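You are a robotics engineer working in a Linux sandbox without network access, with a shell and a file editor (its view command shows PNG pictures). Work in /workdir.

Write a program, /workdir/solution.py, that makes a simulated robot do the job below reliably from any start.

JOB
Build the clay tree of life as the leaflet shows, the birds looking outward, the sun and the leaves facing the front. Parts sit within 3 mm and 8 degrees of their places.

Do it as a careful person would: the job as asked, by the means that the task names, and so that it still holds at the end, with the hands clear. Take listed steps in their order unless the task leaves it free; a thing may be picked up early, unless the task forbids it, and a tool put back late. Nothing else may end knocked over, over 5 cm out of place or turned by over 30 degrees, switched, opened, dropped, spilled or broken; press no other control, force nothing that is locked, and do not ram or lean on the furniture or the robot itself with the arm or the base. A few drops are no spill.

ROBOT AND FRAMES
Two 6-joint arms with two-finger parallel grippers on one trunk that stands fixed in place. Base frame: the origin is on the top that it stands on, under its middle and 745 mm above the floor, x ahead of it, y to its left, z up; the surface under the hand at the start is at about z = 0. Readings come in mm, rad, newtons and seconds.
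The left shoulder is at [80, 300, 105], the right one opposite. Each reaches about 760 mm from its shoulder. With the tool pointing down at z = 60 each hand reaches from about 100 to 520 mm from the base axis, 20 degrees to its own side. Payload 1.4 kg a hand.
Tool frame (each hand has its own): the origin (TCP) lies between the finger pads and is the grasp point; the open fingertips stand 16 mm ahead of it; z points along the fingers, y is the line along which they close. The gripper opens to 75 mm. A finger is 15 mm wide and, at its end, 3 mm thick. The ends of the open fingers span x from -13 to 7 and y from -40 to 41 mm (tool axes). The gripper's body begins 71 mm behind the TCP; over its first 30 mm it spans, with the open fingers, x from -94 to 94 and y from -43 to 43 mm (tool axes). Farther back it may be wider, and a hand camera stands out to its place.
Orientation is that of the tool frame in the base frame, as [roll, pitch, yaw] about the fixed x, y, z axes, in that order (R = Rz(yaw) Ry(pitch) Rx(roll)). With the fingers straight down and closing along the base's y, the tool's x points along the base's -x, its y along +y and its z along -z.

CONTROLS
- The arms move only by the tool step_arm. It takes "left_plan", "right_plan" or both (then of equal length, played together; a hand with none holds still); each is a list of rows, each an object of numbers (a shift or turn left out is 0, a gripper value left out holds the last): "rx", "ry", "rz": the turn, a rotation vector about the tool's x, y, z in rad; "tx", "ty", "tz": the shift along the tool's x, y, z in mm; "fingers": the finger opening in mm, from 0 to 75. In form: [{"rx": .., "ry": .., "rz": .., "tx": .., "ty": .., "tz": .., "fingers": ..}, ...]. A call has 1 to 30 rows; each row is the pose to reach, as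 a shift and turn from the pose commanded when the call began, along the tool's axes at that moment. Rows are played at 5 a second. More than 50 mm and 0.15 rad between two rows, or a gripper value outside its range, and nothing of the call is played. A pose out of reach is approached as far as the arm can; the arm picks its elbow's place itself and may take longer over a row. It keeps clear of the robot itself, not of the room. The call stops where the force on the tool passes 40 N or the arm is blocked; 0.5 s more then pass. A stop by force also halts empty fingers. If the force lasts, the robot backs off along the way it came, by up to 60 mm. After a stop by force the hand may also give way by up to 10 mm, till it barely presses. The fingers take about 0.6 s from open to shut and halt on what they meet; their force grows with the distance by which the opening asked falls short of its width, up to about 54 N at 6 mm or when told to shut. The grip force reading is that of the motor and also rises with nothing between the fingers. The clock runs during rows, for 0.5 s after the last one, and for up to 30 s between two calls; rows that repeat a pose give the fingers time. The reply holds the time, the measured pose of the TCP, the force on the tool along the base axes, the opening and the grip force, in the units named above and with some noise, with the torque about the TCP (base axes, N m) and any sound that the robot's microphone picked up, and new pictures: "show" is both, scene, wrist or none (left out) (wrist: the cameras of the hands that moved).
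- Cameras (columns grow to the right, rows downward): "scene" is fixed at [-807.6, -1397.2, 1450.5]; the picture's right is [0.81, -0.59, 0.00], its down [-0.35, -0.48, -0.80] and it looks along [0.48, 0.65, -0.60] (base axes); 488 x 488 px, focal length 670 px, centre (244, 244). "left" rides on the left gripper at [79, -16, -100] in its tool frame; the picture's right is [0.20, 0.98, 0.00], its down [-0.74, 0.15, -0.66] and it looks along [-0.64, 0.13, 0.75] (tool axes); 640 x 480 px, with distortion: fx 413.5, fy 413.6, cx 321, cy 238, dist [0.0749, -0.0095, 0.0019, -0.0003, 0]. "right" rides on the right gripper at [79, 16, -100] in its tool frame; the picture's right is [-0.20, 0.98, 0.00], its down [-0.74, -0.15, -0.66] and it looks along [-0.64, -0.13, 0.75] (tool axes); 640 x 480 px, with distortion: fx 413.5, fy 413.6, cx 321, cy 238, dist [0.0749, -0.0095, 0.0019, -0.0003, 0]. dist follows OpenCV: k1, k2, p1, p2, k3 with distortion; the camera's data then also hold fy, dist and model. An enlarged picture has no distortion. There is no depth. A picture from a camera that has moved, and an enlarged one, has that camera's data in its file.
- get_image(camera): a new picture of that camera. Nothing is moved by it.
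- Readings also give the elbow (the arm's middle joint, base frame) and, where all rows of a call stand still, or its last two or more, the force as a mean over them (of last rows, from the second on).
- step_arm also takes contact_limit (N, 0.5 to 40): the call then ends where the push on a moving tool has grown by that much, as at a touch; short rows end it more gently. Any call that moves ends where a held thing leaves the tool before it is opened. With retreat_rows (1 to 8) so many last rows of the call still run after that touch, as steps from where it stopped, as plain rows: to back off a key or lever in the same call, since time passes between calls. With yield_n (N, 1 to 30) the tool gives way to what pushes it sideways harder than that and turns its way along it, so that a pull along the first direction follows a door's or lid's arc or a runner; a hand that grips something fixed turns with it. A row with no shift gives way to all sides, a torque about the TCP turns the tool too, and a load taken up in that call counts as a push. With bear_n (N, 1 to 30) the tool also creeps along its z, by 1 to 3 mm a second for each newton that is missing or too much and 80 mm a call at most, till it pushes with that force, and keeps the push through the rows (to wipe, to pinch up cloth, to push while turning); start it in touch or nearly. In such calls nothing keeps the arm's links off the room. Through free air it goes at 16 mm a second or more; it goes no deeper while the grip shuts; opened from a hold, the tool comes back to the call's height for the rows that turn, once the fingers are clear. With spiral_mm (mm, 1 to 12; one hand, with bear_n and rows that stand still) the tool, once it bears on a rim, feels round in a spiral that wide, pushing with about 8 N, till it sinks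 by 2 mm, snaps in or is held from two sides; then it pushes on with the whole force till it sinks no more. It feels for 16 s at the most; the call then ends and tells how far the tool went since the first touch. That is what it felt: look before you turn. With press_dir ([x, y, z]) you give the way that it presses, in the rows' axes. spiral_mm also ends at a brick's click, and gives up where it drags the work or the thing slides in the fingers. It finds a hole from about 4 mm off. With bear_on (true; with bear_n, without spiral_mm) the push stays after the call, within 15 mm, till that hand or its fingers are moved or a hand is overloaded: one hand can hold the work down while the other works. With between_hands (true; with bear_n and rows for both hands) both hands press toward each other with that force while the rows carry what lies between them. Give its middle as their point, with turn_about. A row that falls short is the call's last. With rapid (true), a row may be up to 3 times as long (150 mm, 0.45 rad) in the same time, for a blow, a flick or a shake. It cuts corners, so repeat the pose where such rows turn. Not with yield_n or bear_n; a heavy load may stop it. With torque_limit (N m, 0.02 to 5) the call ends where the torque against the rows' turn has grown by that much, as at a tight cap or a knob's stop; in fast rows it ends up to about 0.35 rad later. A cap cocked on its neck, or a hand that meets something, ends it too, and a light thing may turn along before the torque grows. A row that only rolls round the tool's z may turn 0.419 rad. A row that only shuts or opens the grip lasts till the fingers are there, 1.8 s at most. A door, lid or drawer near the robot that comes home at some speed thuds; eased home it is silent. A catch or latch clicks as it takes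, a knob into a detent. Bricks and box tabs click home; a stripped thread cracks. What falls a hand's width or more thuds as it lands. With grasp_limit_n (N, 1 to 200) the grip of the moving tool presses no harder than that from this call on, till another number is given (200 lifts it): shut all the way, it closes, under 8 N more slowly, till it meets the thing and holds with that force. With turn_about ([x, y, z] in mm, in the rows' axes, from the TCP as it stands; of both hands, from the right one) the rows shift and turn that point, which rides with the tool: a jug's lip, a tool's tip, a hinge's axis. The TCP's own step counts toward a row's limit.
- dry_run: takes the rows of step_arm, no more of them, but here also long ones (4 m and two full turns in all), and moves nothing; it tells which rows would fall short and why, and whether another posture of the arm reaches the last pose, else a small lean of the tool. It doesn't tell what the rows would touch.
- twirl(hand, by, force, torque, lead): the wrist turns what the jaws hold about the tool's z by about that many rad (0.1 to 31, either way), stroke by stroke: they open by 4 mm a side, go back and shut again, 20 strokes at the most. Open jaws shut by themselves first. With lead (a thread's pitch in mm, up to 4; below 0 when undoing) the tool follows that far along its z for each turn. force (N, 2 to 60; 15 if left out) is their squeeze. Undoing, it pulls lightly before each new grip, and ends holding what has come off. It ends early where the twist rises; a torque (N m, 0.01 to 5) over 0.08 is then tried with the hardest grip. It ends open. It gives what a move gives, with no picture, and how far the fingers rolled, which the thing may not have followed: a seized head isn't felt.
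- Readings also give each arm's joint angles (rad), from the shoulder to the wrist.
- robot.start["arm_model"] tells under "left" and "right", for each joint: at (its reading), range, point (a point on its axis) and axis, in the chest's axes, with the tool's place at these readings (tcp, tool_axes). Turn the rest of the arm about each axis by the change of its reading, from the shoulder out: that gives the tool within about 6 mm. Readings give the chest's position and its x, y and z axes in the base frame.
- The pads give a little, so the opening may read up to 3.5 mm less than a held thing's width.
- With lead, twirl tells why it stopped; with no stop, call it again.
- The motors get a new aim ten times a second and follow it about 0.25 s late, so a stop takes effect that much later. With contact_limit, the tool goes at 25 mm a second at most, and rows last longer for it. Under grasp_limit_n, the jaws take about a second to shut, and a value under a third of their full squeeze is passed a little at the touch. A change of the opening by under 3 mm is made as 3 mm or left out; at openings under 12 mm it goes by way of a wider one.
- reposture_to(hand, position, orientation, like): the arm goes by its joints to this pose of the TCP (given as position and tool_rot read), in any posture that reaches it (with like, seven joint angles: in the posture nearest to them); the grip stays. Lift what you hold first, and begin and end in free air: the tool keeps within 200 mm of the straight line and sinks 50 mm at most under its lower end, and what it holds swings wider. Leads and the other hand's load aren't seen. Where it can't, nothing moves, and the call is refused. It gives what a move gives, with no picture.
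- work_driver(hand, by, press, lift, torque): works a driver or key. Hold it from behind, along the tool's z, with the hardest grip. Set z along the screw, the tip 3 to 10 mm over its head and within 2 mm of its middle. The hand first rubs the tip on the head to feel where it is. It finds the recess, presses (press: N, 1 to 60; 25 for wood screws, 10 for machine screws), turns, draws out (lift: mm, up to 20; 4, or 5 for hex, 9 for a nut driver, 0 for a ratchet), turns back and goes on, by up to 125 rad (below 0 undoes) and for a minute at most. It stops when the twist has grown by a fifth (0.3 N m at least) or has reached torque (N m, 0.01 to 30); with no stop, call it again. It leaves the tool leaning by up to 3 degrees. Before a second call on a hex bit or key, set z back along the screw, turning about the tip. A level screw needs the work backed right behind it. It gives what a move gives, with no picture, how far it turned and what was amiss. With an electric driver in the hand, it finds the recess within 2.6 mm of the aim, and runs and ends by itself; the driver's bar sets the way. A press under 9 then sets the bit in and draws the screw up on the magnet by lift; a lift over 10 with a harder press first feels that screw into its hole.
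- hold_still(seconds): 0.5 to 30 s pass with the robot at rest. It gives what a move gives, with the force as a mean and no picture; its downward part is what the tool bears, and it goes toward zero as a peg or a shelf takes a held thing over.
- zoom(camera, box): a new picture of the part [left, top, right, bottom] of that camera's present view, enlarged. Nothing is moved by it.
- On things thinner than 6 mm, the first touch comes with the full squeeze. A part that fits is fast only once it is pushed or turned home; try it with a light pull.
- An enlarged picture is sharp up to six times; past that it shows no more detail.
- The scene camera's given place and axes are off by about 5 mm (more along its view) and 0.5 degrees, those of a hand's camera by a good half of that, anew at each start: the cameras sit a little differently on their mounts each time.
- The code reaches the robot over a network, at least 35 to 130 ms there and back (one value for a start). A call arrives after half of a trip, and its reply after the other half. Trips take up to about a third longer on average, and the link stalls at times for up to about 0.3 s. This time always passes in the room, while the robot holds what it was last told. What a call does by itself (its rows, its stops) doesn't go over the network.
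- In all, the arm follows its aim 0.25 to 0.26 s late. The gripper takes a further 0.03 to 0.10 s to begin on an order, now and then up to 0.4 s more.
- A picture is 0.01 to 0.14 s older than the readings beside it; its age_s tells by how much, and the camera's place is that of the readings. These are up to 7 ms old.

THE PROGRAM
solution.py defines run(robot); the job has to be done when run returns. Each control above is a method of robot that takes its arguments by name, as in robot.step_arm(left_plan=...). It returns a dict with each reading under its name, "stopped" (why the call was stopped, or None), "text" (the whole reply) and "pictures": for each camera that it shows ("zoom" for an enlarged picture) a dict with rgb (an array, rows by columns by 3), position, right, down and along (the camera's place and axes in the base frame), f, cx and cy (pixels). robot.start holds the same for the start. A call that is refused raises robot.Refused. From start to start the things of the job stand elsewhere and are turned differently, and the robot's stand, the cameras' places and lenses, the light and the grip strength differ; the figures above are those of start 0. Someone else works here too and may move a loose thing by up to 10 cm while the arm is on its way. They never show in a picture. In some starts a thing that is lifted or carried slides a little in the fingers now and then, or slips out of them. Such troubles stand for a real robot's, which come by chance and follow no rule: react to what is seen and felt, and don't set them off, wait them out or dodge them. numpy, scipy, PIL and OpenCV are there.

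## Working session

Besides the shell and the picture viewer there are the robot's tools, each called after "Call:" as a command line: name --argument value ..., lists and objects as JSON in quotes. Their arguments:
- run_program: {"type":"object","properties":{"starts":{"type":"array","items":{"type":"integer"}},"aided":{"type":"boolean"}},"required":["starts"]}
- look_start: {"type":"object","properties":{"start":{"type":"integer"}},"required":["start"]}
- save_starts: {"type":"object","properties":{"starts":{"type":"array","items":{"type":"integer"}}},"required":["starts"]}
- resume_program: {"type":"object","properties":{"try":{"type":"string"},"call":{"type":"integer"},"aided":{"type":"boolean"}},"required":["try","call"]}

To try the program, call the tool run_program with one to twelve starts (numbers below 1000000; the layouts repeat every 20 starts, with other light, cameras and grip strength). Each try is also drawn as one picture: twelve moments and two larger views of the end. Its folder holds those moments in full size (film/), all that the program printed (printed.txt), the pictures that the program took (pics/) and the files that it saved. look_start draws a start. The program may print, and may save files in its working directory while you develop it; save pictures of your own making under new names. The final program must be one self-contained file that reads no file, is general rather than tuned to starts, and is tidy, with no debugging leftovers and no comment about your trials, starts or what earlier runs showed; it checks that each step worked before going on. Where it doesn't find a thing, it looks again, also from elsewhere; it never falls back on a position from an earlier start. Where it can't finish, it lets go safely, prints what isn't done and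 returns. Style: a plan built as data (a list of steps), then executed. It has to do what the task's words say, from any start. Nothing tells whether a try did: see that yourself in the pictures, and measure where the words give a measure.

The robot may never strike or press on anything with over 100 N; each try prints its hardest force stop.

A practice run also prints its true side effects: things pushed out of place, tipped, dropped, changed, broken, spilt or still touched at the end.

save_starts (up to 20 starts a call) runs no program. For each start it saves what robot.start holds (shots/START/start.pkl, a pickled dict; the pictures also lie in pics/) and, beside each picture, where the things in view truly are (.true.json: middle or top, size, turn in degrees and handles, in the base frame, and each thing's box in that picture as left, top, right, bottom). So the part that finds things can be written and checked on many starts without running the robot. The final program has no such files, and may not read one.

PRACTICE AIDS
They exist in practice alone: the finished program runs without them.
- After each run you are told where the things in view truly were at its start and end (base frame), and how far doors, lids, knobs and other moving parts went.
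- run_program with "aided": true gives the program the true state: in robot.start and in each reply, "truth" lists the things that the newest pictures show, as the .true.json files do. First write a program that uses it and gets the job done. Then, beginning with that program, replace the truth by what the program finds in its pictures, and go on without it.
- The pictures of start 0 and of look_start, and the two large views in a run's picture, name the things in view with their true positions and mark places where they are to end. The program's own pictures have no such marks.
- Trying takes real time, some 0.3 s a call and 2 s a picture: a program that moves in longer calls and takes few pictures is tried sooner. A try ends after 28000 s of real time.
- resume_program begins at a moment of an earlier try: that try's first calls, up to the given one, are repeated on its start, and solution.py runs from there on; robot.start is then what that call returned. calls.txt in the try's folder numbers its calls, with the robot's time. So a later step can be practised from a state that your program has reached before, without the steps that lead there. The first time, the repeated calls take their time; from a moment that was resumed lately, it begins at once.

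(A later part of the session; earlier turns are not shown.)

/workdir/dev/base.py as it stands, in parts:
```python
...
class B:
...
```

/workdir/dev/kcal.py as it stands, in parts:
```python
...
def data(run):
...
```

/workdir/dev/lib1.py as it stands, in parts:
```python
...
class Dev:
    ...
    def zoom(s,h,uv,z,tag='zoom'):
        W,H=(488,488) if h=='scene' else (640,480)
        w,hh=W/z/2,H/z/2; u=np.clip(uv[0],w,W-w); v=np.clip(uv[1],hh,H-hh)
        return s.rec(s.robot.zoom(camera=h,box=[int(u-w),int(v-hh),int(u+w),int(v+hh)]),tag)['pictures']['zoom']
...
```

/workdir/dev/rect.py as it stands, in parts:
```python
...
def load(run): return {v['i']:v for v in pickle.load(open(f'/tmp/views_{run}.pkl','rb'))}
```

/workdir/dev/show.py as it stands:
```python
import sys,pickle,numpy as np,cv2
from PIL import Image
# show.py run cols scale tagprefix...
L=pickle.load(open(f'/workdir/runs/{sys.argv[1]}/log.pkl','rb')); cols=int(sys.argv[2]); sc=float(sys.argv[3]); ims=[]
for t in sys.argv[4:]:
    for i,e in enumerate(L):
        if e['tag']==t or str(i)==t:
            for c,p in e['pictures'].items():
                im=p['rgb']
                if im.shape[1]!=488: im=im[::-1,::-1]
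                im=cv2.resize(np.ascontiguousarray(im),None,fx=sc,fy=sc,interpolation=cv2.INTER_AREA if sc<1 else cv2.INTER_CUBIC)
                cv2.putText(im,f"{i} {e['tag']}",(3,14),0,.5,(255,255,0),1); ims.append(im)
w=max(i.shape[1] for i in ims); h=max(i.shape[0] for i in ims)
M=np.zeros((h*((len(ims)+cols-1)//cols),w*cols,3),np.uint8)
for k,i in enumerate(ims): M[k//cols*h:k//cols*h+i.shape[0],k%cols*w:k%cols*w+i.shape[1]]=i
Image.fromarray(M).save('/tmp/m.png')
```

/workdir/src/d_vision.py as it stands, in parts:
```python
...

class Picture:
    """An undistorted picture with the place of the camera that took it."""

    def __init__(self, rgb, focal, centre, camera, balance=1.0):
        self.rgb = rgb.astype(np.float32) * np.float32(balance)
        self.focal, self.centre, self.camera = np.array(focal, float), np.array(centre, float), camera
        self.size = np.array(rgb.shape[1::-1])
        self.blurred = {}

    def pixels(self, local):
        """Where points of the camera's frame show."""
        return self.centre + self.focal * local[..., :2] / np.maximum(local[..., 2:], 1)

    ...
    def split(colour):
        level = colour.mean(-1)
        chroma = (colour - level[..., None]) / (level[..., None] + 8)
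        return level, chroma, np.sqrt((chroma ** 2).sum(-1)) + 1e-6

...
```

View /tmp/m.png

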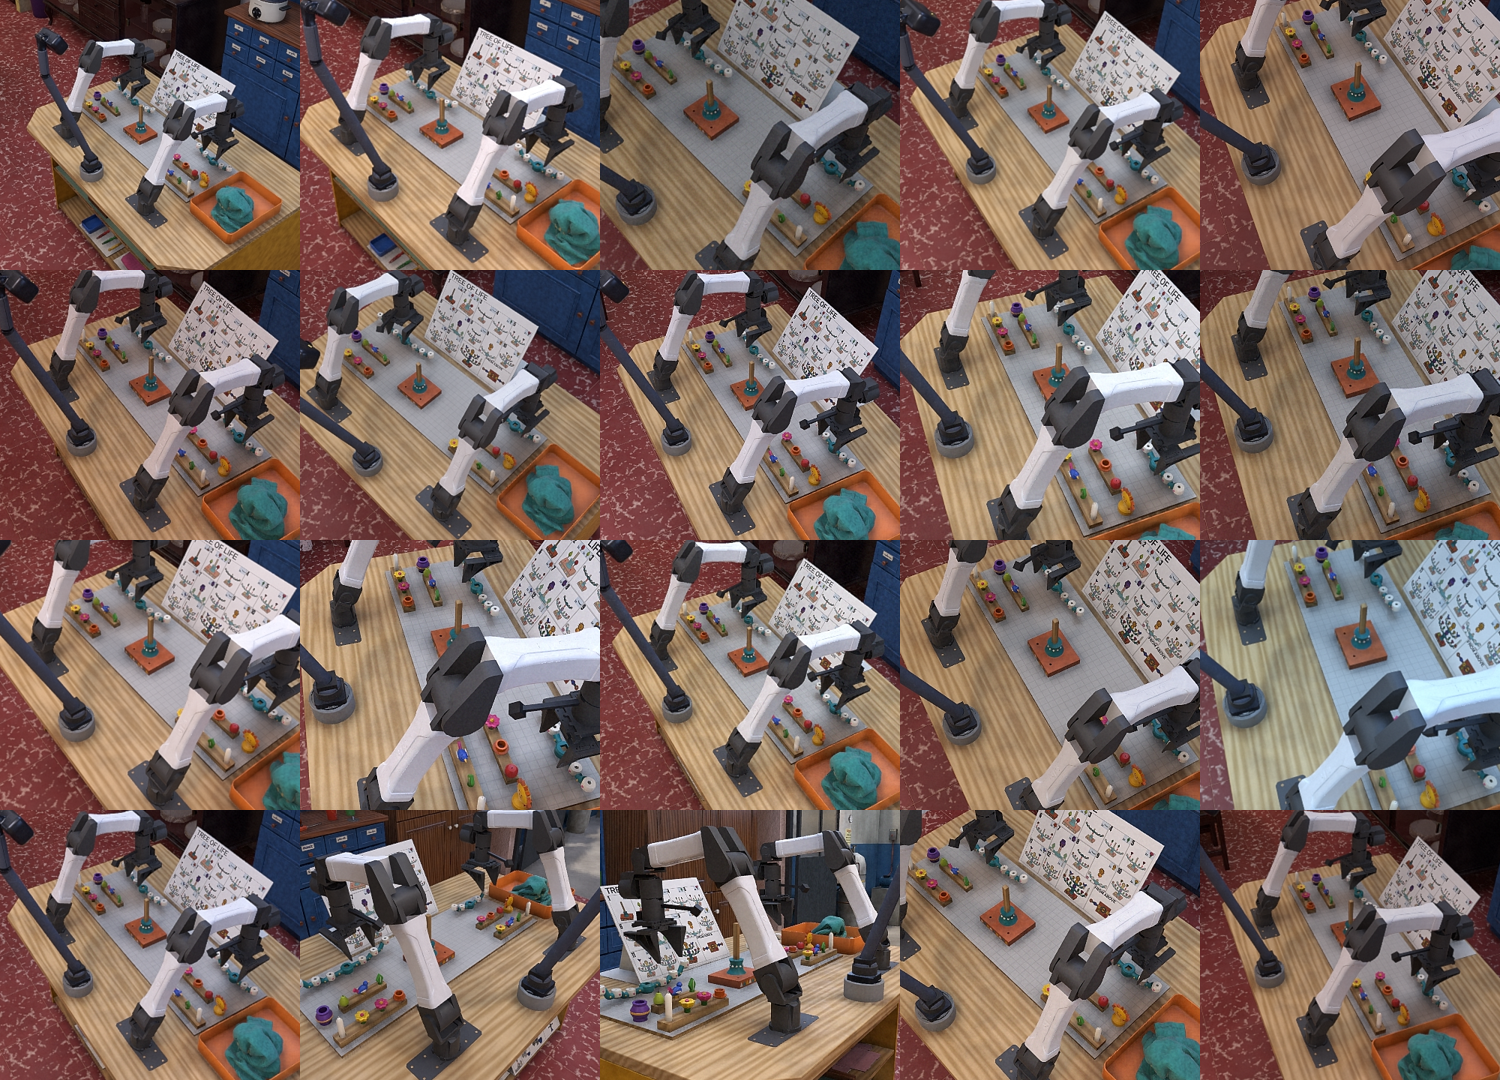

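```bash
cd /workdir && python3 - <<'EOF'
import pickle,numpy as np
np.set_printoptions(precision=2,suppress=True,linewidth=190)
o=pickle.load(open('runs/009_start3/log.pkl','rb'))
for h in('left','right'):
  for pat in(0,1):
    for lo,hi in((.9,1.15),(1.15,1.35),(1.35,1.7)):
        d=[e for e in o if e[0]==h and e[1]==pat and lo<=e[2]<hi]
        if len(d)<6: continue
        A=np.array([e[4] for e in d]);B=np.array([e[5] for e in d]);s=np.array([e[3] for e in d])
        c=[];r=[]
        for j in range(6):
            M=np.c_[np.ones(len(d)),A[:,j],s]; x=np.linalg.lstsq(M,B[:,j],rcond=None)[0]; c.append(x); r.append((B[:,j]-M@x).std())
        c=np.array(c)
        print(h,pat,lo,len(d),'bias',c[:,0],'keep',c[:,1],'last',c[:,2],'res',np.array(r),round(np.mean([e[6] for e in d]),1))
EOF
```

```text
left 0 0.9 9 bias [ 0.03  0.43  0.09  0.68 -0.43 -0.3 ] keep [0.47 0.74 0.74 0.86 0.78 1.09] last [ 0.42 -0.26  0.27  0.08 -0.07  0.01] res [1.07 0.74 1.08 0.9  0.97 0.45] 3.3
left 0 1.15 12 bias [ 0.45  0.71  0.95 -0.05  1.05  0.78] keep [0.6  0.65 0.5  0.95 0.48 0.63] last [-0.17 -0.24  0.11  0.18 -0.07 -0.48] res [1.13 1.69 1.38 0.33 1.09 1.31] 3.2
left 0 1.35 17 bias [0.5  0.38 1.83 0.53 0.99 0.08] keep [0.56 0.36 0.35 0.76 0.5  0.78] last [-0.23 -0.51 -0.1   0.12 -0.5  -0.49] res [1.26 1.78 2.63 0.99 1.18 1.14] 3.2
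left 1 0.9 26 bias [0.19 1.81 0.69 0.86 1.03 0.39] keep [0.16 0.1  0.07 0.57 0.3  0.5 ] last [-0.12 -1.24 -1.12  0.36  0.11 -0.07] res [1.19 1.74 1.75 1.23 1.33 1.12] 3.2
left 1 1.15 29 bias [0.09 1.94 2.38 1.35 1.09 1.07] keep [ 0.09  0.05 -0.08  0.27  0.13  0.13] last [-0.23 -1.43 -1.61 -0.32 -0.6   0.04] res [1.33 2.36 3.   1.5  1.26 1.4 ] 3.3
left 1 1.35 25 bias [-0.31  2.68  0.42  2.7   1.84  0.71] keep [ 0.06 -0.03  0.14  0.07  0.08  0.  ] last [ 0.33 -5.93 -3.15 -1.44 -1.29 -0.34] res [1.44 3.   4.05 2.6  1.49 1.64] 3.3
right 0 0.9 9 bias [-0.1  -0.13  0.18 -0.55 -0.07 -0.31] keep [0.71 0.94 0.87 0.82 0.84 0.83] last [ 0.35 -0.35  0.24 -0.51  0.19  0.12] res [2.28 0.74 0.98 1.3  1.   0.61] 3.3
right 0 1.15 12 bias [-1.18  0.23 -0.02 -0.03  0.31  0.42] keep [0.67 0.87 0.74 0.7  0.64 1.01] last [-0.13 -0.1  -0.6  -0.06 -0.12 -0.32] res [0.91 0.41 2.2  0.85 0.61 0.47] 3.2
right 0 1.35 17 bias [-0.59  0.12  0.24  0.27 -0.2  -0.21] keep [0.36 0.8  0.82 0.61 0.61 0.9 ] last [ 0.15 -0.19 -0.08 -0.41 -0.53 -0.19] res [1.74 1.2  1.64 1.9  1.06 0.82] 3.2
right 1 0.9 26 bias [-0.2   0.29  2.94  1.06 -0.33 -0.93] keep [0.42 0.7  0.14 0.33 0.25 0.57] last [-0.28  0.08 -0.04 -0.67 -0.16 -0.48] res [1.23 1.41 2.57 1.99 1.39 0.95] 3.2
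right 1 1.15 29 bias [-1.48  1.19  4.78 -0.88 -0.54 -0.75] keep [ 0.03  0.53 -0.02  0.04  0.06  0.34] last [ 0.47 -0.05 -1.69 -0.22 -0.26  0.07] res [1.33 1.31 1.9  2.12 1.36 1.41] 3.3
right 1 1.35 25 bias [-1.07  2.01  4.83  0.42 -0.18 -0.59] keep [ 0.07  0.08 -0.06 -0.01 -0.06  0.19] last [ 0.28  0.03 -4.72 -1.23 -0.99 -0.03] res [1.33 1.98 3.67 2.67 1.58 1.36] 3.3
```

```bash
cd /workdir
python3 - <<'EOF'
import pickle,numpy as np,cv2
np.set_printoptions(precision=2,suppress=True,linewidth=190)
s=pickle.load(open('/workdir/shots/0/start.pkl','rb'))
print([k for k in s]); print({k:v for k,v in s['pictures']['left'].items() if k!='rgb'}); print(s['arm_model']['left'])
for i in range(20):
    s=pickle.load(open(f'/workdir/shots/{i}/start.pkl','rb')); o=[]
    for h in('left','right'):
        im=s['pictures'][h]['rgb']; o.append(np.median(im[30:130,200:440].reshape(-1,3),0))
    print(i,o[0],o[1],round(s['pictures']['left']['f']),round(s['pictures']['right']['f']),s['left_position'],s['chest position'])
L=pickle.load(open('/workdir/runs/007_start17/log.pkl','rb'))
print({k:v for k,v in L[11]['pictures']['zoom'].items() if k!='rgb'},L[11]['pictures']['zoom']['rgb'].shape)
EOF
```

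```text
['stopped', 'text', 'clock', 'left_position', 'left_tool_rot', 'left_force', 'left_wrist_torque', 'left_finger_gap', 'left_grip_force', 'left_joint angles', 'left_elbow', 'right_position', 'right_tool_rot', 'right_force', 'right_wrist_torque', 'right_finger_gap', 'right_grip_force', 'right_joint angles', 'right_elbow', 'chest position', 'chest axes', 'pictures', 'arm_model']
{'position': array([319.5, 278.5, 213.3]), 'right': array([-0.21,  0.98, -0.01]), 'down': array([0.74, 0.17, 0.65]), 'along': array([ 0.63,  0.13, -0.76]), 'f': 413.5, 'cx': 321.0, 'cy': 238.0, 'fy': 413.6, 'dist': array([ 0.07, -0.01,  0.  , -0.  ,  0.  ]), 'model': 'radial', 'age_s': 0.047}
{'at': [0.00908, 0.43686, 0.0, 1.34129, 1.37235, 1.55823, 0.01676], 'range': [[-2.58309, 3.01942], [-1.53589, 2.05949], [0.0, 0.0], [0.03491, 3.05433], [-1.53589, 1.53589], [0.03491, 3.10669], [-2.05949, 2.05949]], 'point': [[60.0, 300.0, -40.9], [80.0, 299.8, 0.0], [80.0, 299.8, 0.0], [191.7, 298.8, 239.2], [443.8, 296.5, 247.5], [482.6, 296.2, 173.2], [442.8, 296.1, 138.2]], 'axis': [[0.0, 0.0, -1.0], [0.009, 1.0, 0.0], [0.0, 0.0, 0.0], [0.009, 1.0, 0.0], [0.009, 1.0, 0.0], [0.9999, -0.009, -0.009], [0.0091, 0.0125, 0.9999]], 'slides': [False, False, False, False, False, False, False], 'tcp': [397.6, 294.1, 7.6], 'tool_axes': [[-0.9999, -0.0078, 0.0092], [-0.0079, 0.9999, -0.0124], [-0.0091, -0.0125, -0.9999]]}
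0 [142. 139. 140.] [119. 126. 135.] 414 414 [397.6, 294.2, 112.7] [-0.1, -0.1, 105.0]
1 [136. 129. 130.] [125. 131. 143.] 414 414 [398.3, 294.0, 111.1] [0.1, -0.2, 105.2]
2 [151. 139. 135.] [130. 128. 136.] 414 414 [397.0, 293.3, 112.4] [0.1, -0.1, 105.0]
3 [138. 128. 124.] [127. 121. 123.] 414 414 [398.7, 293.8, 113.3] [-0.1, 0.1, 105.0]
4 [124. 113. 109.] [125. 117. 118.] 414 414 [398.5, 293.2, 113.3] [-0.3, 0.0, 105.1]
5 [111.  97.  92.] [125. 119. 120.] 414 414 [397.2, 294.1, 112.8] [0.1, -0.1, 105.0]
6 [128. 122. 124.] [131. 127. 128.] 414 414 [397.6, 293.1, 112.6] [-0.0, 0.1, 105.2]
7 [116. 114. 117.] [130. 128. 130.] 414 414 [398.2, 292.7, 113.8] [-0.1, -0.1, 105.2]
8 [149. 141. 139.] [127. 121. 121.] 414 414 [397.2, 292.8, 113.5] [0.0, 0.0, 105.1]
9 [103.  95.  92.] [134. 130. 132.] 414 414 [397.7, 294.1, 112.3] [0.0, -0.1, 105.0]
10 [158. 151. 153.] [107. 108. 118.] 414 414 [398.1, 292.8, 112.9] [-0.0, -0.1, 105.0]
11 [141. 133. 133.] [116. 108. 110.] 414 414 [397.9, 292.6, 112.6] [-0.1, 0.2, 105.1]
12 [146. 134. 133.] [115. 117. 123.] 414 414 [397.9, 293.8, 103.9] [0.0, 0.0, 104.9]
13 [140. 126. 121.] [140. 129. 129.] 414 414 [397.2, 293.2, 112.8] [-0.0, -0.0, 105.2]
14 [151. 140. 141.] [128. 129. 134.] 414 414 [397.8, 292.5, 113.5] [-0.1, 0.0, 105.1]
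15 [132. 126. 123.] [127. 114. 111.] 414 414 [398.7, 293.8, 112.6] [0.1, 0.1, 104.9]
16 [127. 123. 124.] [122. 120. 124.] 414 414 [398.1, 293.2, 112.7] [0.1, -0.1, 105.1]
17 [126. 121. 121.] [147. 136. 137.] 414 414 [398.3, 293.3, 112.7] [0.1, -0.0, 104.9]
18 [132. 121. 116.] [144. 140. 143.] 414 414 [397.6, 293.8, 112.9] [0.0, 0.1, 104.9]
19 [126. 115. 113.] [125. 122. 129.] 414 414 [398.6, 293.2, 113.1] [0.1, -0.1, 105.0]
{'position': array([180.5, 267. , 248.7]), 'right': array([-0.19,  0.98,  0.03]), 'down': array([0.8 , 0.14, 0.58]), 'along': array([ 0.57,  0.13, -0.81]), 'f': 1782.1, 'cx': 330.5, 'cy': 733.6, 'age_s': 0.131} (480, 640, 3)
```

```bash
cd /workdir && cat > src/a_geometry.py <<'EOF'
from collections import namedtuple
from functools import lru_cache
from itertools import product

import cv2
import numpy as np
from scipy.optimize import least_squares
from scipy.spatial import cKDTree
from scipy.spatial.transform import Rotation

# --------------------------------------------------------------------------- geometry

X, Y, Z = np.eye(3)


def length(v):
    return np.linalg.norm(v, axis=-1)


def unit(v):
    v = np.asarray(v, float)
    return v / np.maximum(length(v)[..., None], 1e-12)


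def turn(vector):
    """Rotation matrix of a rotation vector, or of each of many."""
    return Rotation.from_rotvec(np.array(vector, float)).as_matrix()


def turn_vector(matrix):
    return Rotation.from_matrix(np.array(matrix)).as_rotvec()


def about(axis, degrees):
    return turn(np.multiply.outer(np.radians(degrees), axis))


def turn_onto(a, b):
    """The shortest rotation that takes direction a to direction b."""
    axis = np.cross(a, b)
    return turn(unit(axis) * np.arctan2(length(axis), np.dot(a, b)))


def angle_between(a, b):
    return np.degrees(np.arccos(np.clip((unit(a) * unit(b)).sum(-1), -1, 1)))


def wrap(value, period):
    return (value + period / 2) % period - period / 2


def rotated(matrix, vector):
    return (matrix @ np.asarray(vector, float)[..., None])[..., 0]


def combinations(*values):
    """One array for each list of values, which together run through all their combinations."""
    return np.array(list(product(*values)), float).T


class Pose:
    """A rigid transform, or many of them: position p (mm) and rotation matrix R."""

    def __init__(self, p=(0, 0, 0), R=np.eye(3)):
        self.p, self.R = np.array(p, float), np.array(R, float)

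    @classmethod
    def from_axes(cls, p, axes):
        return cls(p, Rotation.from_matrix(np.transpose(axes)).as_matrix())

    def __mul__(self, other):
        return Pose(self.p + rotated(self.R, other.p), self.R @ other.R)

    def __call__(self, points):
        points = np.asarray(points, float)
        return points @ self.R.swapaxes(-1, -2) + (self.p[:, None] if self.p.ndim == points.ndim == 2 else self.p)

    def __getitem__(self, index):
        return Pose(self.p[index], np.broadcast_to(self.R, self.p.shape + (3,))[index])

    def inverse(self):
        back = self.R.swapaxes(-1, -2)
        return Pose(-rotated(back, self.p), back)

    def shifted(self, by):
        return Pose(self.p + by, self.R)

    def turned(self, matrix, pivot):
        return Pose(pivot + rotated(matrix, self.p - pivot), matrix @ self.R)

    def towards(self, other, shares):
        return Pose(self.p + np.multiply.outer(shares, other.p - self.p),
                    turn(np.multiply.outer(shares, turn_vector(other.R @ self.R.T))) @ self.R)

    def angle_to(self, other):
        return np.degrees(length(turn_vector(other.R @ self.R.swapaxes(-1, -2))))

    @property
    def up(self):
        return self.R[..., 2]

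    @property
    def yaw(self):
        return np.degrees(np.arctan2(self.R[1, 0] - self.R[0, 1], self.R[0, 0] + self.R[1, 1]))

    @property
    def tilt(self):
        return angle_between(self.up, Z)


EOF
cat > src/e_arm.py <<'EOF'
# --------------------------------------------------------------------------- the arms

JOINTS = [0, 1, 3, 4, 5, 6]                                   # the third reading is of a fixed joint
FRICTION = np.array([6.5, 3.5, 17.5, 13, 11.5, 12]) * 1e-3    # rad by which each joint trails its command,
LOAD_FRICTION = np.array([0, 2.1, 0, 0, 0, 0]) * 1e-3         # and more for each N m that it bears
BACKLASH = np.array([3.2, 1.3, .5, 1.2, 1.5, 1.1]) * 1e-3     # rad by which each link trails its motor
SAG = np.array([0, 1.2, 1, 10, 10, 0]) * 1e-3                 # rad by which each link gives to 1 N m
MASSES = np.array([1.4, 1.0, .45, .4, .8])
JOINT_MARGIN = .06
OPEN = 75.0


class Setback(Exception):
    """A step went wrong in a way that a new attempt may mend."""


def hand_turn(yaw, pitch, roll=0):
    """The tool pointing down, then leaning by pitch with its fingertips toward yaw, and sideways by roll."""
    return about(Z, yaw) @ about(-Y, pitch) @ about(X, roll + 0 * yaw) @ np.diag([-1., 1, -1])


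class Chain:
    """An arm's kinematics as the robot tells them, for many postures at once."""

    def __init__(self, model, chest):
        self.rest = np.array(model['at'])[JOINTS]
        self.low, self.high = np.array(model['range'])[JOINTS].T
        self.pivots = chest(np.array(model['point'])[JOINTS])
        self.axes = unit(np.array(model['axis'])[JOINTS]) @ chest.R.T
        self.tool = chest * Pose.from_axes(model['tcp'], model['tool_axes'])
        self.cross = np.cross(np.eye(3), self.axes[:, None])

    def forward(self, q):
        """The tool's pose, and a point on each joint's axis with that axis."""
        change = (np.asarray(q) - self.rest)[..., None, None]
        turns = np.eye(3) + np.sin(change) * self.cross + (1 - np.cos(change)) * (self.cross @ self.cross)
        link, pivots, axes = Pose(np.zeros(np.shape(q)[:-1] + (3,))), [], []
        for j, (pivot, axis) in enumerate(zip(self.pivots, self.axes)):
            link = link * Pose(pivot - turns[..., j, :, :] @ pivot, turns[..., j, :, :])
            pivots.append(link.p + link.R @ pivot)
            axes.append(link.R @ axis)
        return link * self.tool, np.stack(pivots, -2), np.stack(axes, -2)

    def load(self, q):
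        """The torque of the arm's own weight at each joint, N m."""
        tool, pivots, axes = self.forward(q)
        centres = np.concatenate([(pivots[..., 1:4, :] + pivots[..., 2:5, :]) / 2, pivots[..., 4:5, :],
                                  tool([-30, 0, -110])[..., None, :]], -2)
        borne = np.triu(np.ones((6, 5)), -1) * MASSES
        moment = borne @ centres - borne.sum(1)[:, None] * pivots
        return 9.81e-3 * (np.cross(moment, -Z) * axes).sum(-1)

    def solve(self, goal, near=None, margin=0.0):
        """Joint angles for tool poses, and by how much each is missed (mm, or 1/200 rad)."""
        if near is None:
            towards = goal.p - 130 * goal.up - self.pivots[0]
            swing = np.arctan2(towards[..., 1], towards[..., 0])
            twist = np.arctan2(-goal.R[..., 0, 1], goal.R[..., 1, 1])
            near = self.rest + np.multiply.outer(swing, np.eye(6)[0] * self.axes[0, 2]) + np.multiply.outer(
                wrap(twist - swing, 2 * np.pi), np.eye(6)[5] * self.axes[5, 2])
        q = np.clip(near + 0 * goal.p[..., :1], self.low + margin, self.high - margin)
        for damping in (900, 400, 100, 25, 25, 9, 9, 4, 4, 1, 1, 1, 1, 1):
            tool, pivots, axes = self.forward(q)
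            error = np.concatenate([goal.p - tool.p, 200 * turn_vector(goal.R @ tool.R.swapaxes(-1, -2))], -1)
            if length(error).max() < .002:
                break
            slopes = np.concatenate([np.cross(axes, tool.p[..., None, :] - pivots), 200 * axes], -1)
            normal = slopes @ slopes.swapaxes(-1, -2) + damping * np.eye(6)
            step = np.linalg.solve(normal, slopes @ error[..., None])[..., 0]
            step /= np.maximum(np.abs(step).max(-1, keepdims=True) / .5, 1)
            q = np.clip(q + step, self.low + margin, self.high - margin)
        return q, length(error)


class Calibration:
    """Where links and hand camera truly are, in the frame of the mat's grid, for given motor angles."""

    SPREAD = np.r_[[.03] * 6, [3] * 3, [.006] * 3, [.001, .0005, .001, .003, .003, .001], [15] * 3, .02, .02, .5]

    def __init__(self, chain, mount):
        self.chain, self.told_mount, self.samples = chain, mount, []
        self.use(np.zeros(len(self.SPREAD)))

    def use(self, values):
        self.values = values
        self.offsets, shift, twist, sag, place, lean = np.split(values * self.SPREAD, [6, 9, 12, 18, 21])
        self.sag = SAG + sag
        self.mount = Pose(self.told_mount.p + shift, turn(twist) @ self.told_mount.R)
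        self.base = Pose(place - 10 * Z).turned(turn(lean), self.chain.tool.p)

    def links(self, motors, play):
        return motors + self.offsets + self.sag * self.chain.load(motors) - BACKLASH * play

    def motors(self, links, play):
        return links - self.offsets - self.sag * self.chain.load(links - self.offsets) + BACKLASH * play

    def camera(self, motors, play):
        return self.base * self.chain.forward(self.links(motors, play))[0] * self.mount

    def errors(self):
        motors, play, places, turns = (np.array(column) for column in zip(*self.samples))
        camera = self.camera(motors, play)
        shift = places - camera.p
        return np.c_[wrap(shift[:, :2], GRID), shift[:, 2], turn_vector(turns @ camera.R.swapaxes(-1, -2))]

    def fit(self, across=1.0):
        def misfit(values):
            self.use(values)
            return np.r_[(self.errors() * [across / .7, across / .7, 1 / .7, 330, 330, 330]).ravel(), values]

        self.use(least_squares(misfit, self.values, loss='soft_l1', max_nfev=15).x)

    def slide(self, by):
        self.use(self.values + np.r_[np.zeros(18), by, np.zeros(4)] / self.SPREAD)

    def first_fit(self):
        """The grid tells places only to within a square: fit heights and turns first, then find its phase."""
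        self.fit(across=0)
        self.slide(np.angle(np.exp(2j * np.pi * self.errors()[:, :2] / GRID).sum(0)) * GRID / (2 * np.pi))
        self.fit()


class Arm:
    """One arm with its gripper and camera. Postures are true link angles, poses are in the mat's frame."""

    def __init__(self, robot, side):
        self.robot, self.side, start = robot, side, robot.start
        self.chain = Chain(start['arm_model'][side], Pose.from_axes(start['chest position'], start['chest axes']))
        self.motors, self.play, self.bias = self.chain.rest, np.zeros(6), np.zeros(6)
        self.read(start)
        self.command = self.told
        self.calibration = Calibration(self.chain, self.told.inverse() * camera_of(start['pictures'][side]))
        self.balance = np.ones(3)
        self.held, self.hold = None, None

    def read(self, reply):
        self.reply, self.gap = reply, reply[f'{self.side}_finger_gap']
        self.told = Pose(reply[f'{self.side}_position'],
                         Rotation.from_euler('xyz', reply[f'{self.side}_tool_rot']).as_matrix())
        self.motors = self.chain.solve(self.told, np.array(reply[f'{self.side}_joint angles'])[JOINTS])[0]

    @property
    def posture(self):
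        return self.calibration.links(self.motors, self.play)

    @property
    def tool(self):
        return self.tool_at(self.posture)

    def tool_at(self, posture):
        return self.calibration.base * self.chain.forward(posture)[0]

    def solve(self, goal, near=None, margin=JOINT_MARGIN):
        return self.chain.solve(self.calibration.base.inverse() * goal, near, margin)

    def anchor(self, rise=0.0):
        """Command a pose outright, so that later rows count from a pose that is known."""
        self.command = self.told.shifted(rise * Z)
        self.read(self.robot.reposture_to(
            hand=self.side, position=self.command.p.tolist(), like=list(self.reply[f'{self.side}_joint angles']),
            orientation=Rotation.from_matrix(self.command.R).as_euler('xyz').tolist()))

    def send(self, poses, fingers=None, **options):
        """One call of rows to poses in the robot's own frame."""
        steps = self.command.inverse() * poses
        rows = [dict(zip(('tx', 'ty', 'tz', 'rx', 'ry', 'rz'), row))
                for row in np.c_[steps.p, turn_vector(steps.R)].tolist()]
        if fingers is not None:
            rows = [dict(row, fingers=float(fingers)) for row in rows]
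        self.read(self.robot.step_arm(**{f'{self.side}_plan': rows}, **options))
        self.command = poses[-1]
        if self.reply['stopped']:
            self.command = self.told
            raise Setback(f"the {self.side} arm stopped: {self.reply['stopped']}")
        if any(words in self.reply['text'] for words in ('out of reach', "robot's body")):
            self.command = self.told
            raise Setback(f'the {self.side} arm fell short of its aim')

    def run_through(self, commands, fingers=None):
        """Command motor angles row by row, with more rows where a step would be too long."""
        commands = np.vstack([self.chain.solve(self.command, self.motors)[0], commands])
        commands = np.clip(commands, self.chain.low + .003, self.chain.high - .003)
        poses = self.chain.forward(commands)[0]
        parts = np.ceil(np.maximum(length(np.diff(poses.p, axis=0)) / 46, poses[:-1].angle_to(poses[1:]) / 8) + 1e-9)
        rows = np.vstack([np.linspace(a, b, int(n) + 1)[1:] for a, b, n in zip(commands, commands[1:], parts)])
        for chunk in np.array_split(rows, -(-len(rows) // 30)):
            self.send(self.chain.forward(chunk)[0], fingers)

    def friction(self):
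        return FRICTION + LOAD_FRICTION * np.abs(self.chain.load(self.motors))

    def plays_along(self, postures):
        """Which side of its backlash each joint is on at each of some postures, passed one after the other."""
        plays, last = [self.play], self.posture
        for posture in postures:
            moved = np.abs(posture - last) > 6e-4
            plays.append(np.where(moved, np.sign(posture - last), plays[-1]))
            last = np.where(moved, posture, last)
        return np.array(plays[1:])

    def sweep(self, postures, fingers=None):
        """A brisk move through postures, the commands leading by what friction will hold back."""
        plays = self.plays_along(postures)
        aims = self.calibration.motors(postures, plays) + self.bias
        lead = plays * self.friction()
        self.run_through(np.vstack([aims + lead, aims[-1] + lead[-1], aims[-1] + lead[-1], aims[-1]]), fingers)
        self.play = plays[-1]

    def inch(self, goal, pace=2.5, learn=True):
        """A slow straight move in small surges, which keep the joints from sticking; returns how far it is off."""
        start = self.tool
        count = int(np.ceil(max(length(goal.p - start.p), 2 * start.angle_to(goal)) / (4 * pace) + 1e-9))
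        postures, miss = self.solve(start.towards(goal, np.arange(1, count + 1) / count), self.posture, 0)
        if miss.max() > 2:
            raise Setback(f'the {self.side} arm cannot reach that far')
        plays = self.plays_along(postures)
        aims = self.calibration.motors(postures, plays)
        surge = np.where(plays == 0, 1, plays) * self.friction()
        beats = [(aim, push * 1.25) for aim, push in zip(aims, surge)] + [(aims[-1], surge[-1] * k) for k in (1.25, 1.1)]
        rows = [aim + sign * push for aim, push in beats for sign in (1, 1, -1, -1)]
        self.run_through(np.array(rows + [aims[-1]]) + self.bias)
        self.play = plays[-1]
        if learn:
            self.bias = np.clip(self.bias + .6 * (aims[-1] - self.motors), -.04, .04)
        return self.tool.p - goal.p

    def settle(self, goal, within=1.0, pace=2.5):
        """Go straight to a pose in free air and stay at it."""
        for _ in range(4):
            if length(self.inch(goal, pace)) < within:
                return

    def set_fingers(self, opening, **options):
        self.send(Pose([self.command.p] * 3, [self.command.R] * 3), opening, **options)

    def placed(self, data):
        """A picture of this hand's camera, at the camera's true place."""
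        told = camera_of(data) * self.calibration.told_mount.inverse()
        self.motors = self.chain.solve(told, self.motors)[0]
        return Picture.of(data, self.calibration.camera(self.motors, self.play), self.balance)

    def look(self):
        return self.placed(self.robot.get_image(camera=self.side)['pictures'][self.side])

    def look_at(self, points, most=5.0):
        """An enlarged picture of the part of the view that holds some points."""
        lens = self.robot.start['pictures'][self.side]
        size = np.array(lens['rgb'].shape[1::-1])
        local = (self.tool * self.calibration.mount).inverse()(points)
        uv = [lens['cx'], lens['cy']] + lens['f'] * local[:, :2] / np.maximum(local[:, 2:], 1)
        span = size * np.clip((np.ptp(uv, axis=0) / size).max(), 1 / most, .98)
        corner = np.clip((uv.min(0) + uv.max(0) - span) / 2, 0, size - span)
        box = np.r_[corner, corner + span].astype(int).tolist()
        return self.placed(self.robot.zoom(camera=self.side, box=box)['pictures']['zoom'])

    def note_grid(self, picture, tolerance):
        """Keep what the mat's grid tells about the camera's pose for the calibration."""
        seen = camera_over_grid(picture, tolerance)
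        if seen:
            self.calibration.samples.append((self.motors, self.play, seen.p, seen.R))
        return seen


EOF
python3 - <<'EOF'
import re
p='/workdir/src/d_vision.py'; s=open(p).read()
s=s.replace('''class Picture:
    """An undistorted''','''def camera_of(data):
    return Pose.from_axes(data['position'], [data['right'], data['down'], data['along']])


class Picture:
    """An undistorted''')
s=s.replace('''    def pixels(self, local):''','''    @classmethod
    def of(cls, data, camera, balance):
        rgb, focal, centre = data['rgb'], (data['f'], data.get('fy', data['f'])), (data['cx'], data['cy'])
        if 'dist' in data:
            lens = np.array([[focal[0], 0, centre[0] - .5], [0, focal[1], centre[1] - .5], [0, 0, 1]])
            maps = cv2.initUndistortRectifyMap(lens, np.array(data['dist'], float), None, lens, rgb.shape[1::-1],
                                               cv2.CV_32FC1)
            rgb = cv2.remap(rgb, *maps, cv2.INTER_CUBIC, borderMode=cv2.BORDER_REPLICATE)
        return cls(rgb, focal, centre, camera, balance)

    def pixels(self, local):''',1)
open(p,'w').write(s)
EOF
cat > src/d_zgrid.py <<'EOF'
# --------------------------------------------------------------------------- the mat's grid as a ruler

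GRID = 20.0


def grid_lines(picture):
    """Points on thin dark lines over plain grey, with the direction of the line at each."""
    soft = cv2.GaussianBlur(picture.rgb, (0, 0), 1.2)
    level = cv2.GaussianBlur(np.log(picture.rgb.mean(2) + 5), (0, 0), 1.5)
    gx, gy = (cv2.Sobel(level, cv2.CV_32F, *order) / 8 for order in ((1, 0), (0, 1)))
    xx, yy, xy = (cv2.Sobel(level, cv2.CV_32F, *order) / 4 for order in ((2, 0), (0, 2), (1, 1)))
    plain = (np.ptp(soft, axis=2) < .24 * soft.max(2)) & (soft.mean(2) > 65) & (np.hypot(gx, gy) < .035)
    plain = cv2.erode(plain.astype(np.uint8), np.ones((9, 9), np.uint8), borderValue=0) > 0
    bend = np.maximum((xx + yy) / 2 + np.hypot((xx - yy) / 2, xy), 1e-6)
    angle = .5 * np.arctan2(*(cv2.GaussianBlur(a * bend, (0, 0), 3) for a in (2 * xy, xx - yy)))
    normal = np.dstack([np.cos(angle), np.sin(angle)])
    step = -normal * ((gx * normal[..., 0] + gy * normal[..., 1]) / bend)[..., None]
    v, u = np.nonzero(plain & (bend > .003) & (np.abs(xx + yy - bend) < .35 * bend) & (np.abs(step).max(2) < .5))
    return np.c_[u, v] + step[v, u] + .5, normal[v, u] @ [[0, 1], [-1, 0]]


def camera_over_grid(picture, tolerance):
    """The camera's pose over the grid, its x and y only to within a square; None if too little grid shows.

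    tolerance is the angle (rad) by which the pose that the picture came with may be wrong.
    """
    uv, along = grid_lines(picture)
    rays = picture.rays(uv)
    low = (unit(rays) @ picture.camera.R.T)[:, 2] < -.3
    if low.sum() < 500:
        return None
    rays, planes = rays[low], unit(np.cross(rays, picture.rays(uv + along))[low])
    each, R = np.arange(len(rays)), picture.camera.R
    for scale in np.geomspace(tolerance, .015, 15):
        normals = planes @ R.T
        runs = np.abs(normals[:, :2]).argmin(1)
        error, slopes = normals[each, runs], np.cross(normals, np.eye(3)[runs])
        weighted = slopes.T * np.exp(-.5 * (error / scale) ** 2)
        R = turn(-np.linalg.solve(weighted @ slopes + 1e-3 * np.eye(3), weighted @ error)) @ R
    straight = (np.abs(error) < .04) & ((rays @ R.T)[:, 2] < -.2)
    rays, across, each = rays[straight], 1 - runs[straight], np.arange(straight.sum())

    def reach():
        directions = rays @ R.T
        return directions / -directions[:, 2:]

    heights = picture.camera.p[2] * np.exp(np.arange(-1.5, 1.5, .002 / tolerance) * tolerance)
    waves = np.exp(2j * np.pi / GRID * np.outer(heights, reach()[each, across])) @ np.eye(2)[across]
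    best = np.abs(waves).sum(1).argmax()
    place = np.r_[-np.angle(waves[best]) * GRID / (2 * np.pi), heights[best]]
    for scale in np.geomspace(2, .3, 15):
        arms = reach() * place[2]
        error = wrap((place + arms)[each, across], GRID)
        slopes = np.c_[np.eye(2)[across], arms[each, across] / place[2]]
        slopes = np.c_[slopes, np.cross(arms, slopes)]
        weight = np.exp(-.5 * (error / scale) ** 2)
        step = -np.linalg.solve((slopes.T * weight) @ slopes + 1e-6 * np.eye(6), (slopes.T * weight) @ error)
        place, R = place + step[:3], turn(step[3:]) @ R
    if weight.sum() < 500 or weight.mean() < .45 or (weight @ np.eye(2)[across]).min() < 100:
        return None
    return Pose(place, R)


EOF
cat > /tmp/t2.py <<'EOF'
import sys; sys.path.insert(0,'/workdir/dev')
from vt import *
class R: pass
for run in ('006_start0','006_start1','006_start2'):
    L=pickle.load(open(f'/workdir/runs/{run}/log.pkl','rb')); r=R(); r.start=L[0]
    for h in('left','right'):
        a=Arm(r,h); n=0; t=time.time()
        for e in L:
            if e['tag']!='grid' or h not in e['pictures']: continue
            a.read(e); a.play=np.clip((e['cmd'][h]-a.motors)/.005,-1,1); p=a.placed(e['pictures'][h]); n+=1
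            a.note_grid(p,.1)
        t1=time.time()-t; S=a.calibration.samples; a.calibration.samples=S[:10]; t=time.time(); a.calibration.first_fit(); t2=time.time()-t
        a.calibration.samples=S; E=a.calibration.errors()*[1,1,1,1e3,1e3,1e3]
        a.calibration.fit(); E2=a.calibration.errors()*[1,1,1,1e3,1e3,1e3]
        print(run,h,n,len(S),round(t1,1),round(t2,1),'held out',np.sqrt((E[10:]**2).mean(0)),'all',np.sqrt((E2**2).mean(0)))
        c=a.calibration; print('   ',c.offsets*1e3,(c.values*c.SPREAD)[6:9],(c.values*c.SPREAD)[18:21],(c.values*c.SPREAD)[21:]*1e3)
t=time.time(); y,p,r_=combinations(np.arange(-180,180,15),[0,15,30,45],[-20,0,20]); g=Pose(np.tile([330,200,150],(len(y),1)),hand_turn(y,p,r_)); q,m=a.solve(g); print(len(y),(m<.1).sum(),(m<3).sum(),time.time()-t)
EOF
python3 /tmp/t2.py
```

```text
006_start0 left 30 30 3.2 0.2 held out [0.81 0.79 0.54 2.3  3.24 1.02] all [0.71 0.4  0.54 1.52 3.17 0.88]
    [ 3.98 -5.33  1.13 26.91 26.98 -8.32] [-1.54  0.35 -2.21] [-10.43  -2.8    1.13] [ -4.03 -10.18  -4.73]
006_start0 right 30 30 3.2 0.2 held out [0.81 0.68 0.86 3.13 3.78 0.92] all [0.72 0.52 0.75 2.39 3.27 0.79]
    [ 1.32  5.27 -2.91 24.04 19.92 32.95] [-2.97  2.48  2.69] [8.   1.08 4.23] [ -0.52 -18.88   6.48]
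006_start1 left 30 30 3.2 0.2 held out [0.71 0.62 0.46 2.17 3.21 1.25] all [0.63 0.44 0.35 1.6  2.51 1.14]
    [ -3.74   5.5    4.88  34.8  -14.06  47.43] [-0.6  -0.91  1.15] [-8.84  2.93  3.97] [ -0.34 -18.76  -3.36]
006_start1 right 30 30 3.1 0.2 held out [0.5  0.78 0.41 2.81 2.66 1.26] all [0.41 0.41 0.42 2.01 2.09 0.99]
    [ -4.51  -0.18  -0.08  54.96 -28.11  36.19] [ 0.2   1.2  -0.47] [-5.32 -3.47  3.35] [ -1.49 -14.21  -0.71]
006_start2 left 30 30 3.1 0.2 held out [1.29 0.83 0.67 2.41 5.11 1.27] all [ 2.49  0.59  1.5   1.99 10.29  1.21]
    [ -4.52  -7.88   7.86 -21.8  -18.54  34.7 ] [ 0.6  -0.18 -0.56] [-0.65  3.41  4.06] [-0.77 -8.21 -0.7 ]
006_start2 right 30 29 3.1 0.2 held out [0.48 0.5  0.45 2.2  2.39 1.42] all [0.38 0.31 0.36 1.38 1.68 1.01]
    [ -4.39   2.38 -10.24 -19.41 -35.53   1.77] [-3.42  0.84  1.41] [-3.91 -3.35  4.3 ] [ -2.99 -11.84  -4.78]
288 17 19 0.016409873962402344
```

```bash
cd /workdir && python3 - <<'EOF'
p='/workdir/src/e_arm.py'; s=open(p).read()
s=s.replace("Pose(place - 10 * Z).turned","Pose(place).turned")
open(p,'w').write(s)
p='/workdir/src/d_zgrid.py'; s=open(p).read()
s=s.replace('''    each, R = np.arange(len(rays)), picture.camera.R
''','''    each, R = np.arange(len(rays)), picture.camera.R
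    normals = planes @ R.T
    R = turn(-Z * np.angle(np.exp(4j * np.arctan2(normals[:, 1], normals[:, 0])).sum()) / 4) @ R
''')
open(p,'w').write(s)
EOF
python3 /tmp/t2.py | head -4
python3 - <<'EOF'
import pickle
L=pickle.load(open('/workdir/runs/007_start17/log.pkl','rb'))
print([(i,e['tag']) for i,e in enumerate(L) if e['pictures'] and not e['tag'].startswith(('wide','zoom'))])
EOF
ls runs/004_start4/pics runs/005_start0/pics runs/003_start0/pics | head -70
```

```text
006_start0 left 30 30 3.1 0.2 held out [0.81 0.78 0.54 2.28 3.23 1.02] all [0.71 0.4  0.54 1.51 3.16 0.88]
    [ 3.98 -5.24  1.78 26.24 27.02 -8.37] [-1.53  0.34 -2.17] [-10.45  -2.79  -8.64] [ -4.06 -10.28  -4.67]
006_start0 right 30 30 3.2 0.2 held out [0.81 0.68 0.86 3.12 3.79 0.92] all [0.72 0.53 0.75 2.39 3.27 0.79]
    [ 1.31  5.26 -2.56 23.71 19.9  32.95] [-2.97  2.48  2.73] [ 8.    1.07 -5.63] [ -0.5  -18.97   6.49]
[(0, 'start'), (4, 'gripref'), (5, 'grip'), (7, 'gripref'), (8, 'grip')]
runs/003_start0/pics:
000_left.json
000_left.png
000_right.json
000_right.png
000_scene.json
000_scene.png
001_zoom.json
001_zoom.png
002_left.json
002_left.png
003_right.json
003_right.png
004_right.json
004_right.png
004_scene.json
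004_scene.png
005_zoom.json
005_zoom.png
006_zoom.json
006_zoom.png
007_zoom.json
007_zoom.png
008_zoom.json
008_zoom.png
009_right.json
009_right.png
010_right.json
010_right.png
011_left.json
011_left.png
013_left.json
013_left.png
013_scene.json
013_scene.png

runs/004_start4/pics:
000_left.json
000_left.png
000_right.json
000_right.png
000_scene.json
000_scene.png
003_scene.json
003_scene.png
004_zoom.json
004_zoom.png
005_zoom.json
005_zoom.png
006_zoom.json
006_zoom.png
007_zoom.json
007_zoom.png
008_zoom.json
008_zoom.png
009_zoom.json
009_zoom.png
011_right.json
011_right.png
012_zoom.json
012_zoom.png
013_zoom.json
013_zoom.png
014_right.json
014_right.png
016_zoom.json
016_zoom.png
017_zoom.json
017_zoom.png
020_left.json
```

```bash
cd /workdir && python3 dev/show.py 007_start17 2 1 gripref grip
```

```text
(no output)
```

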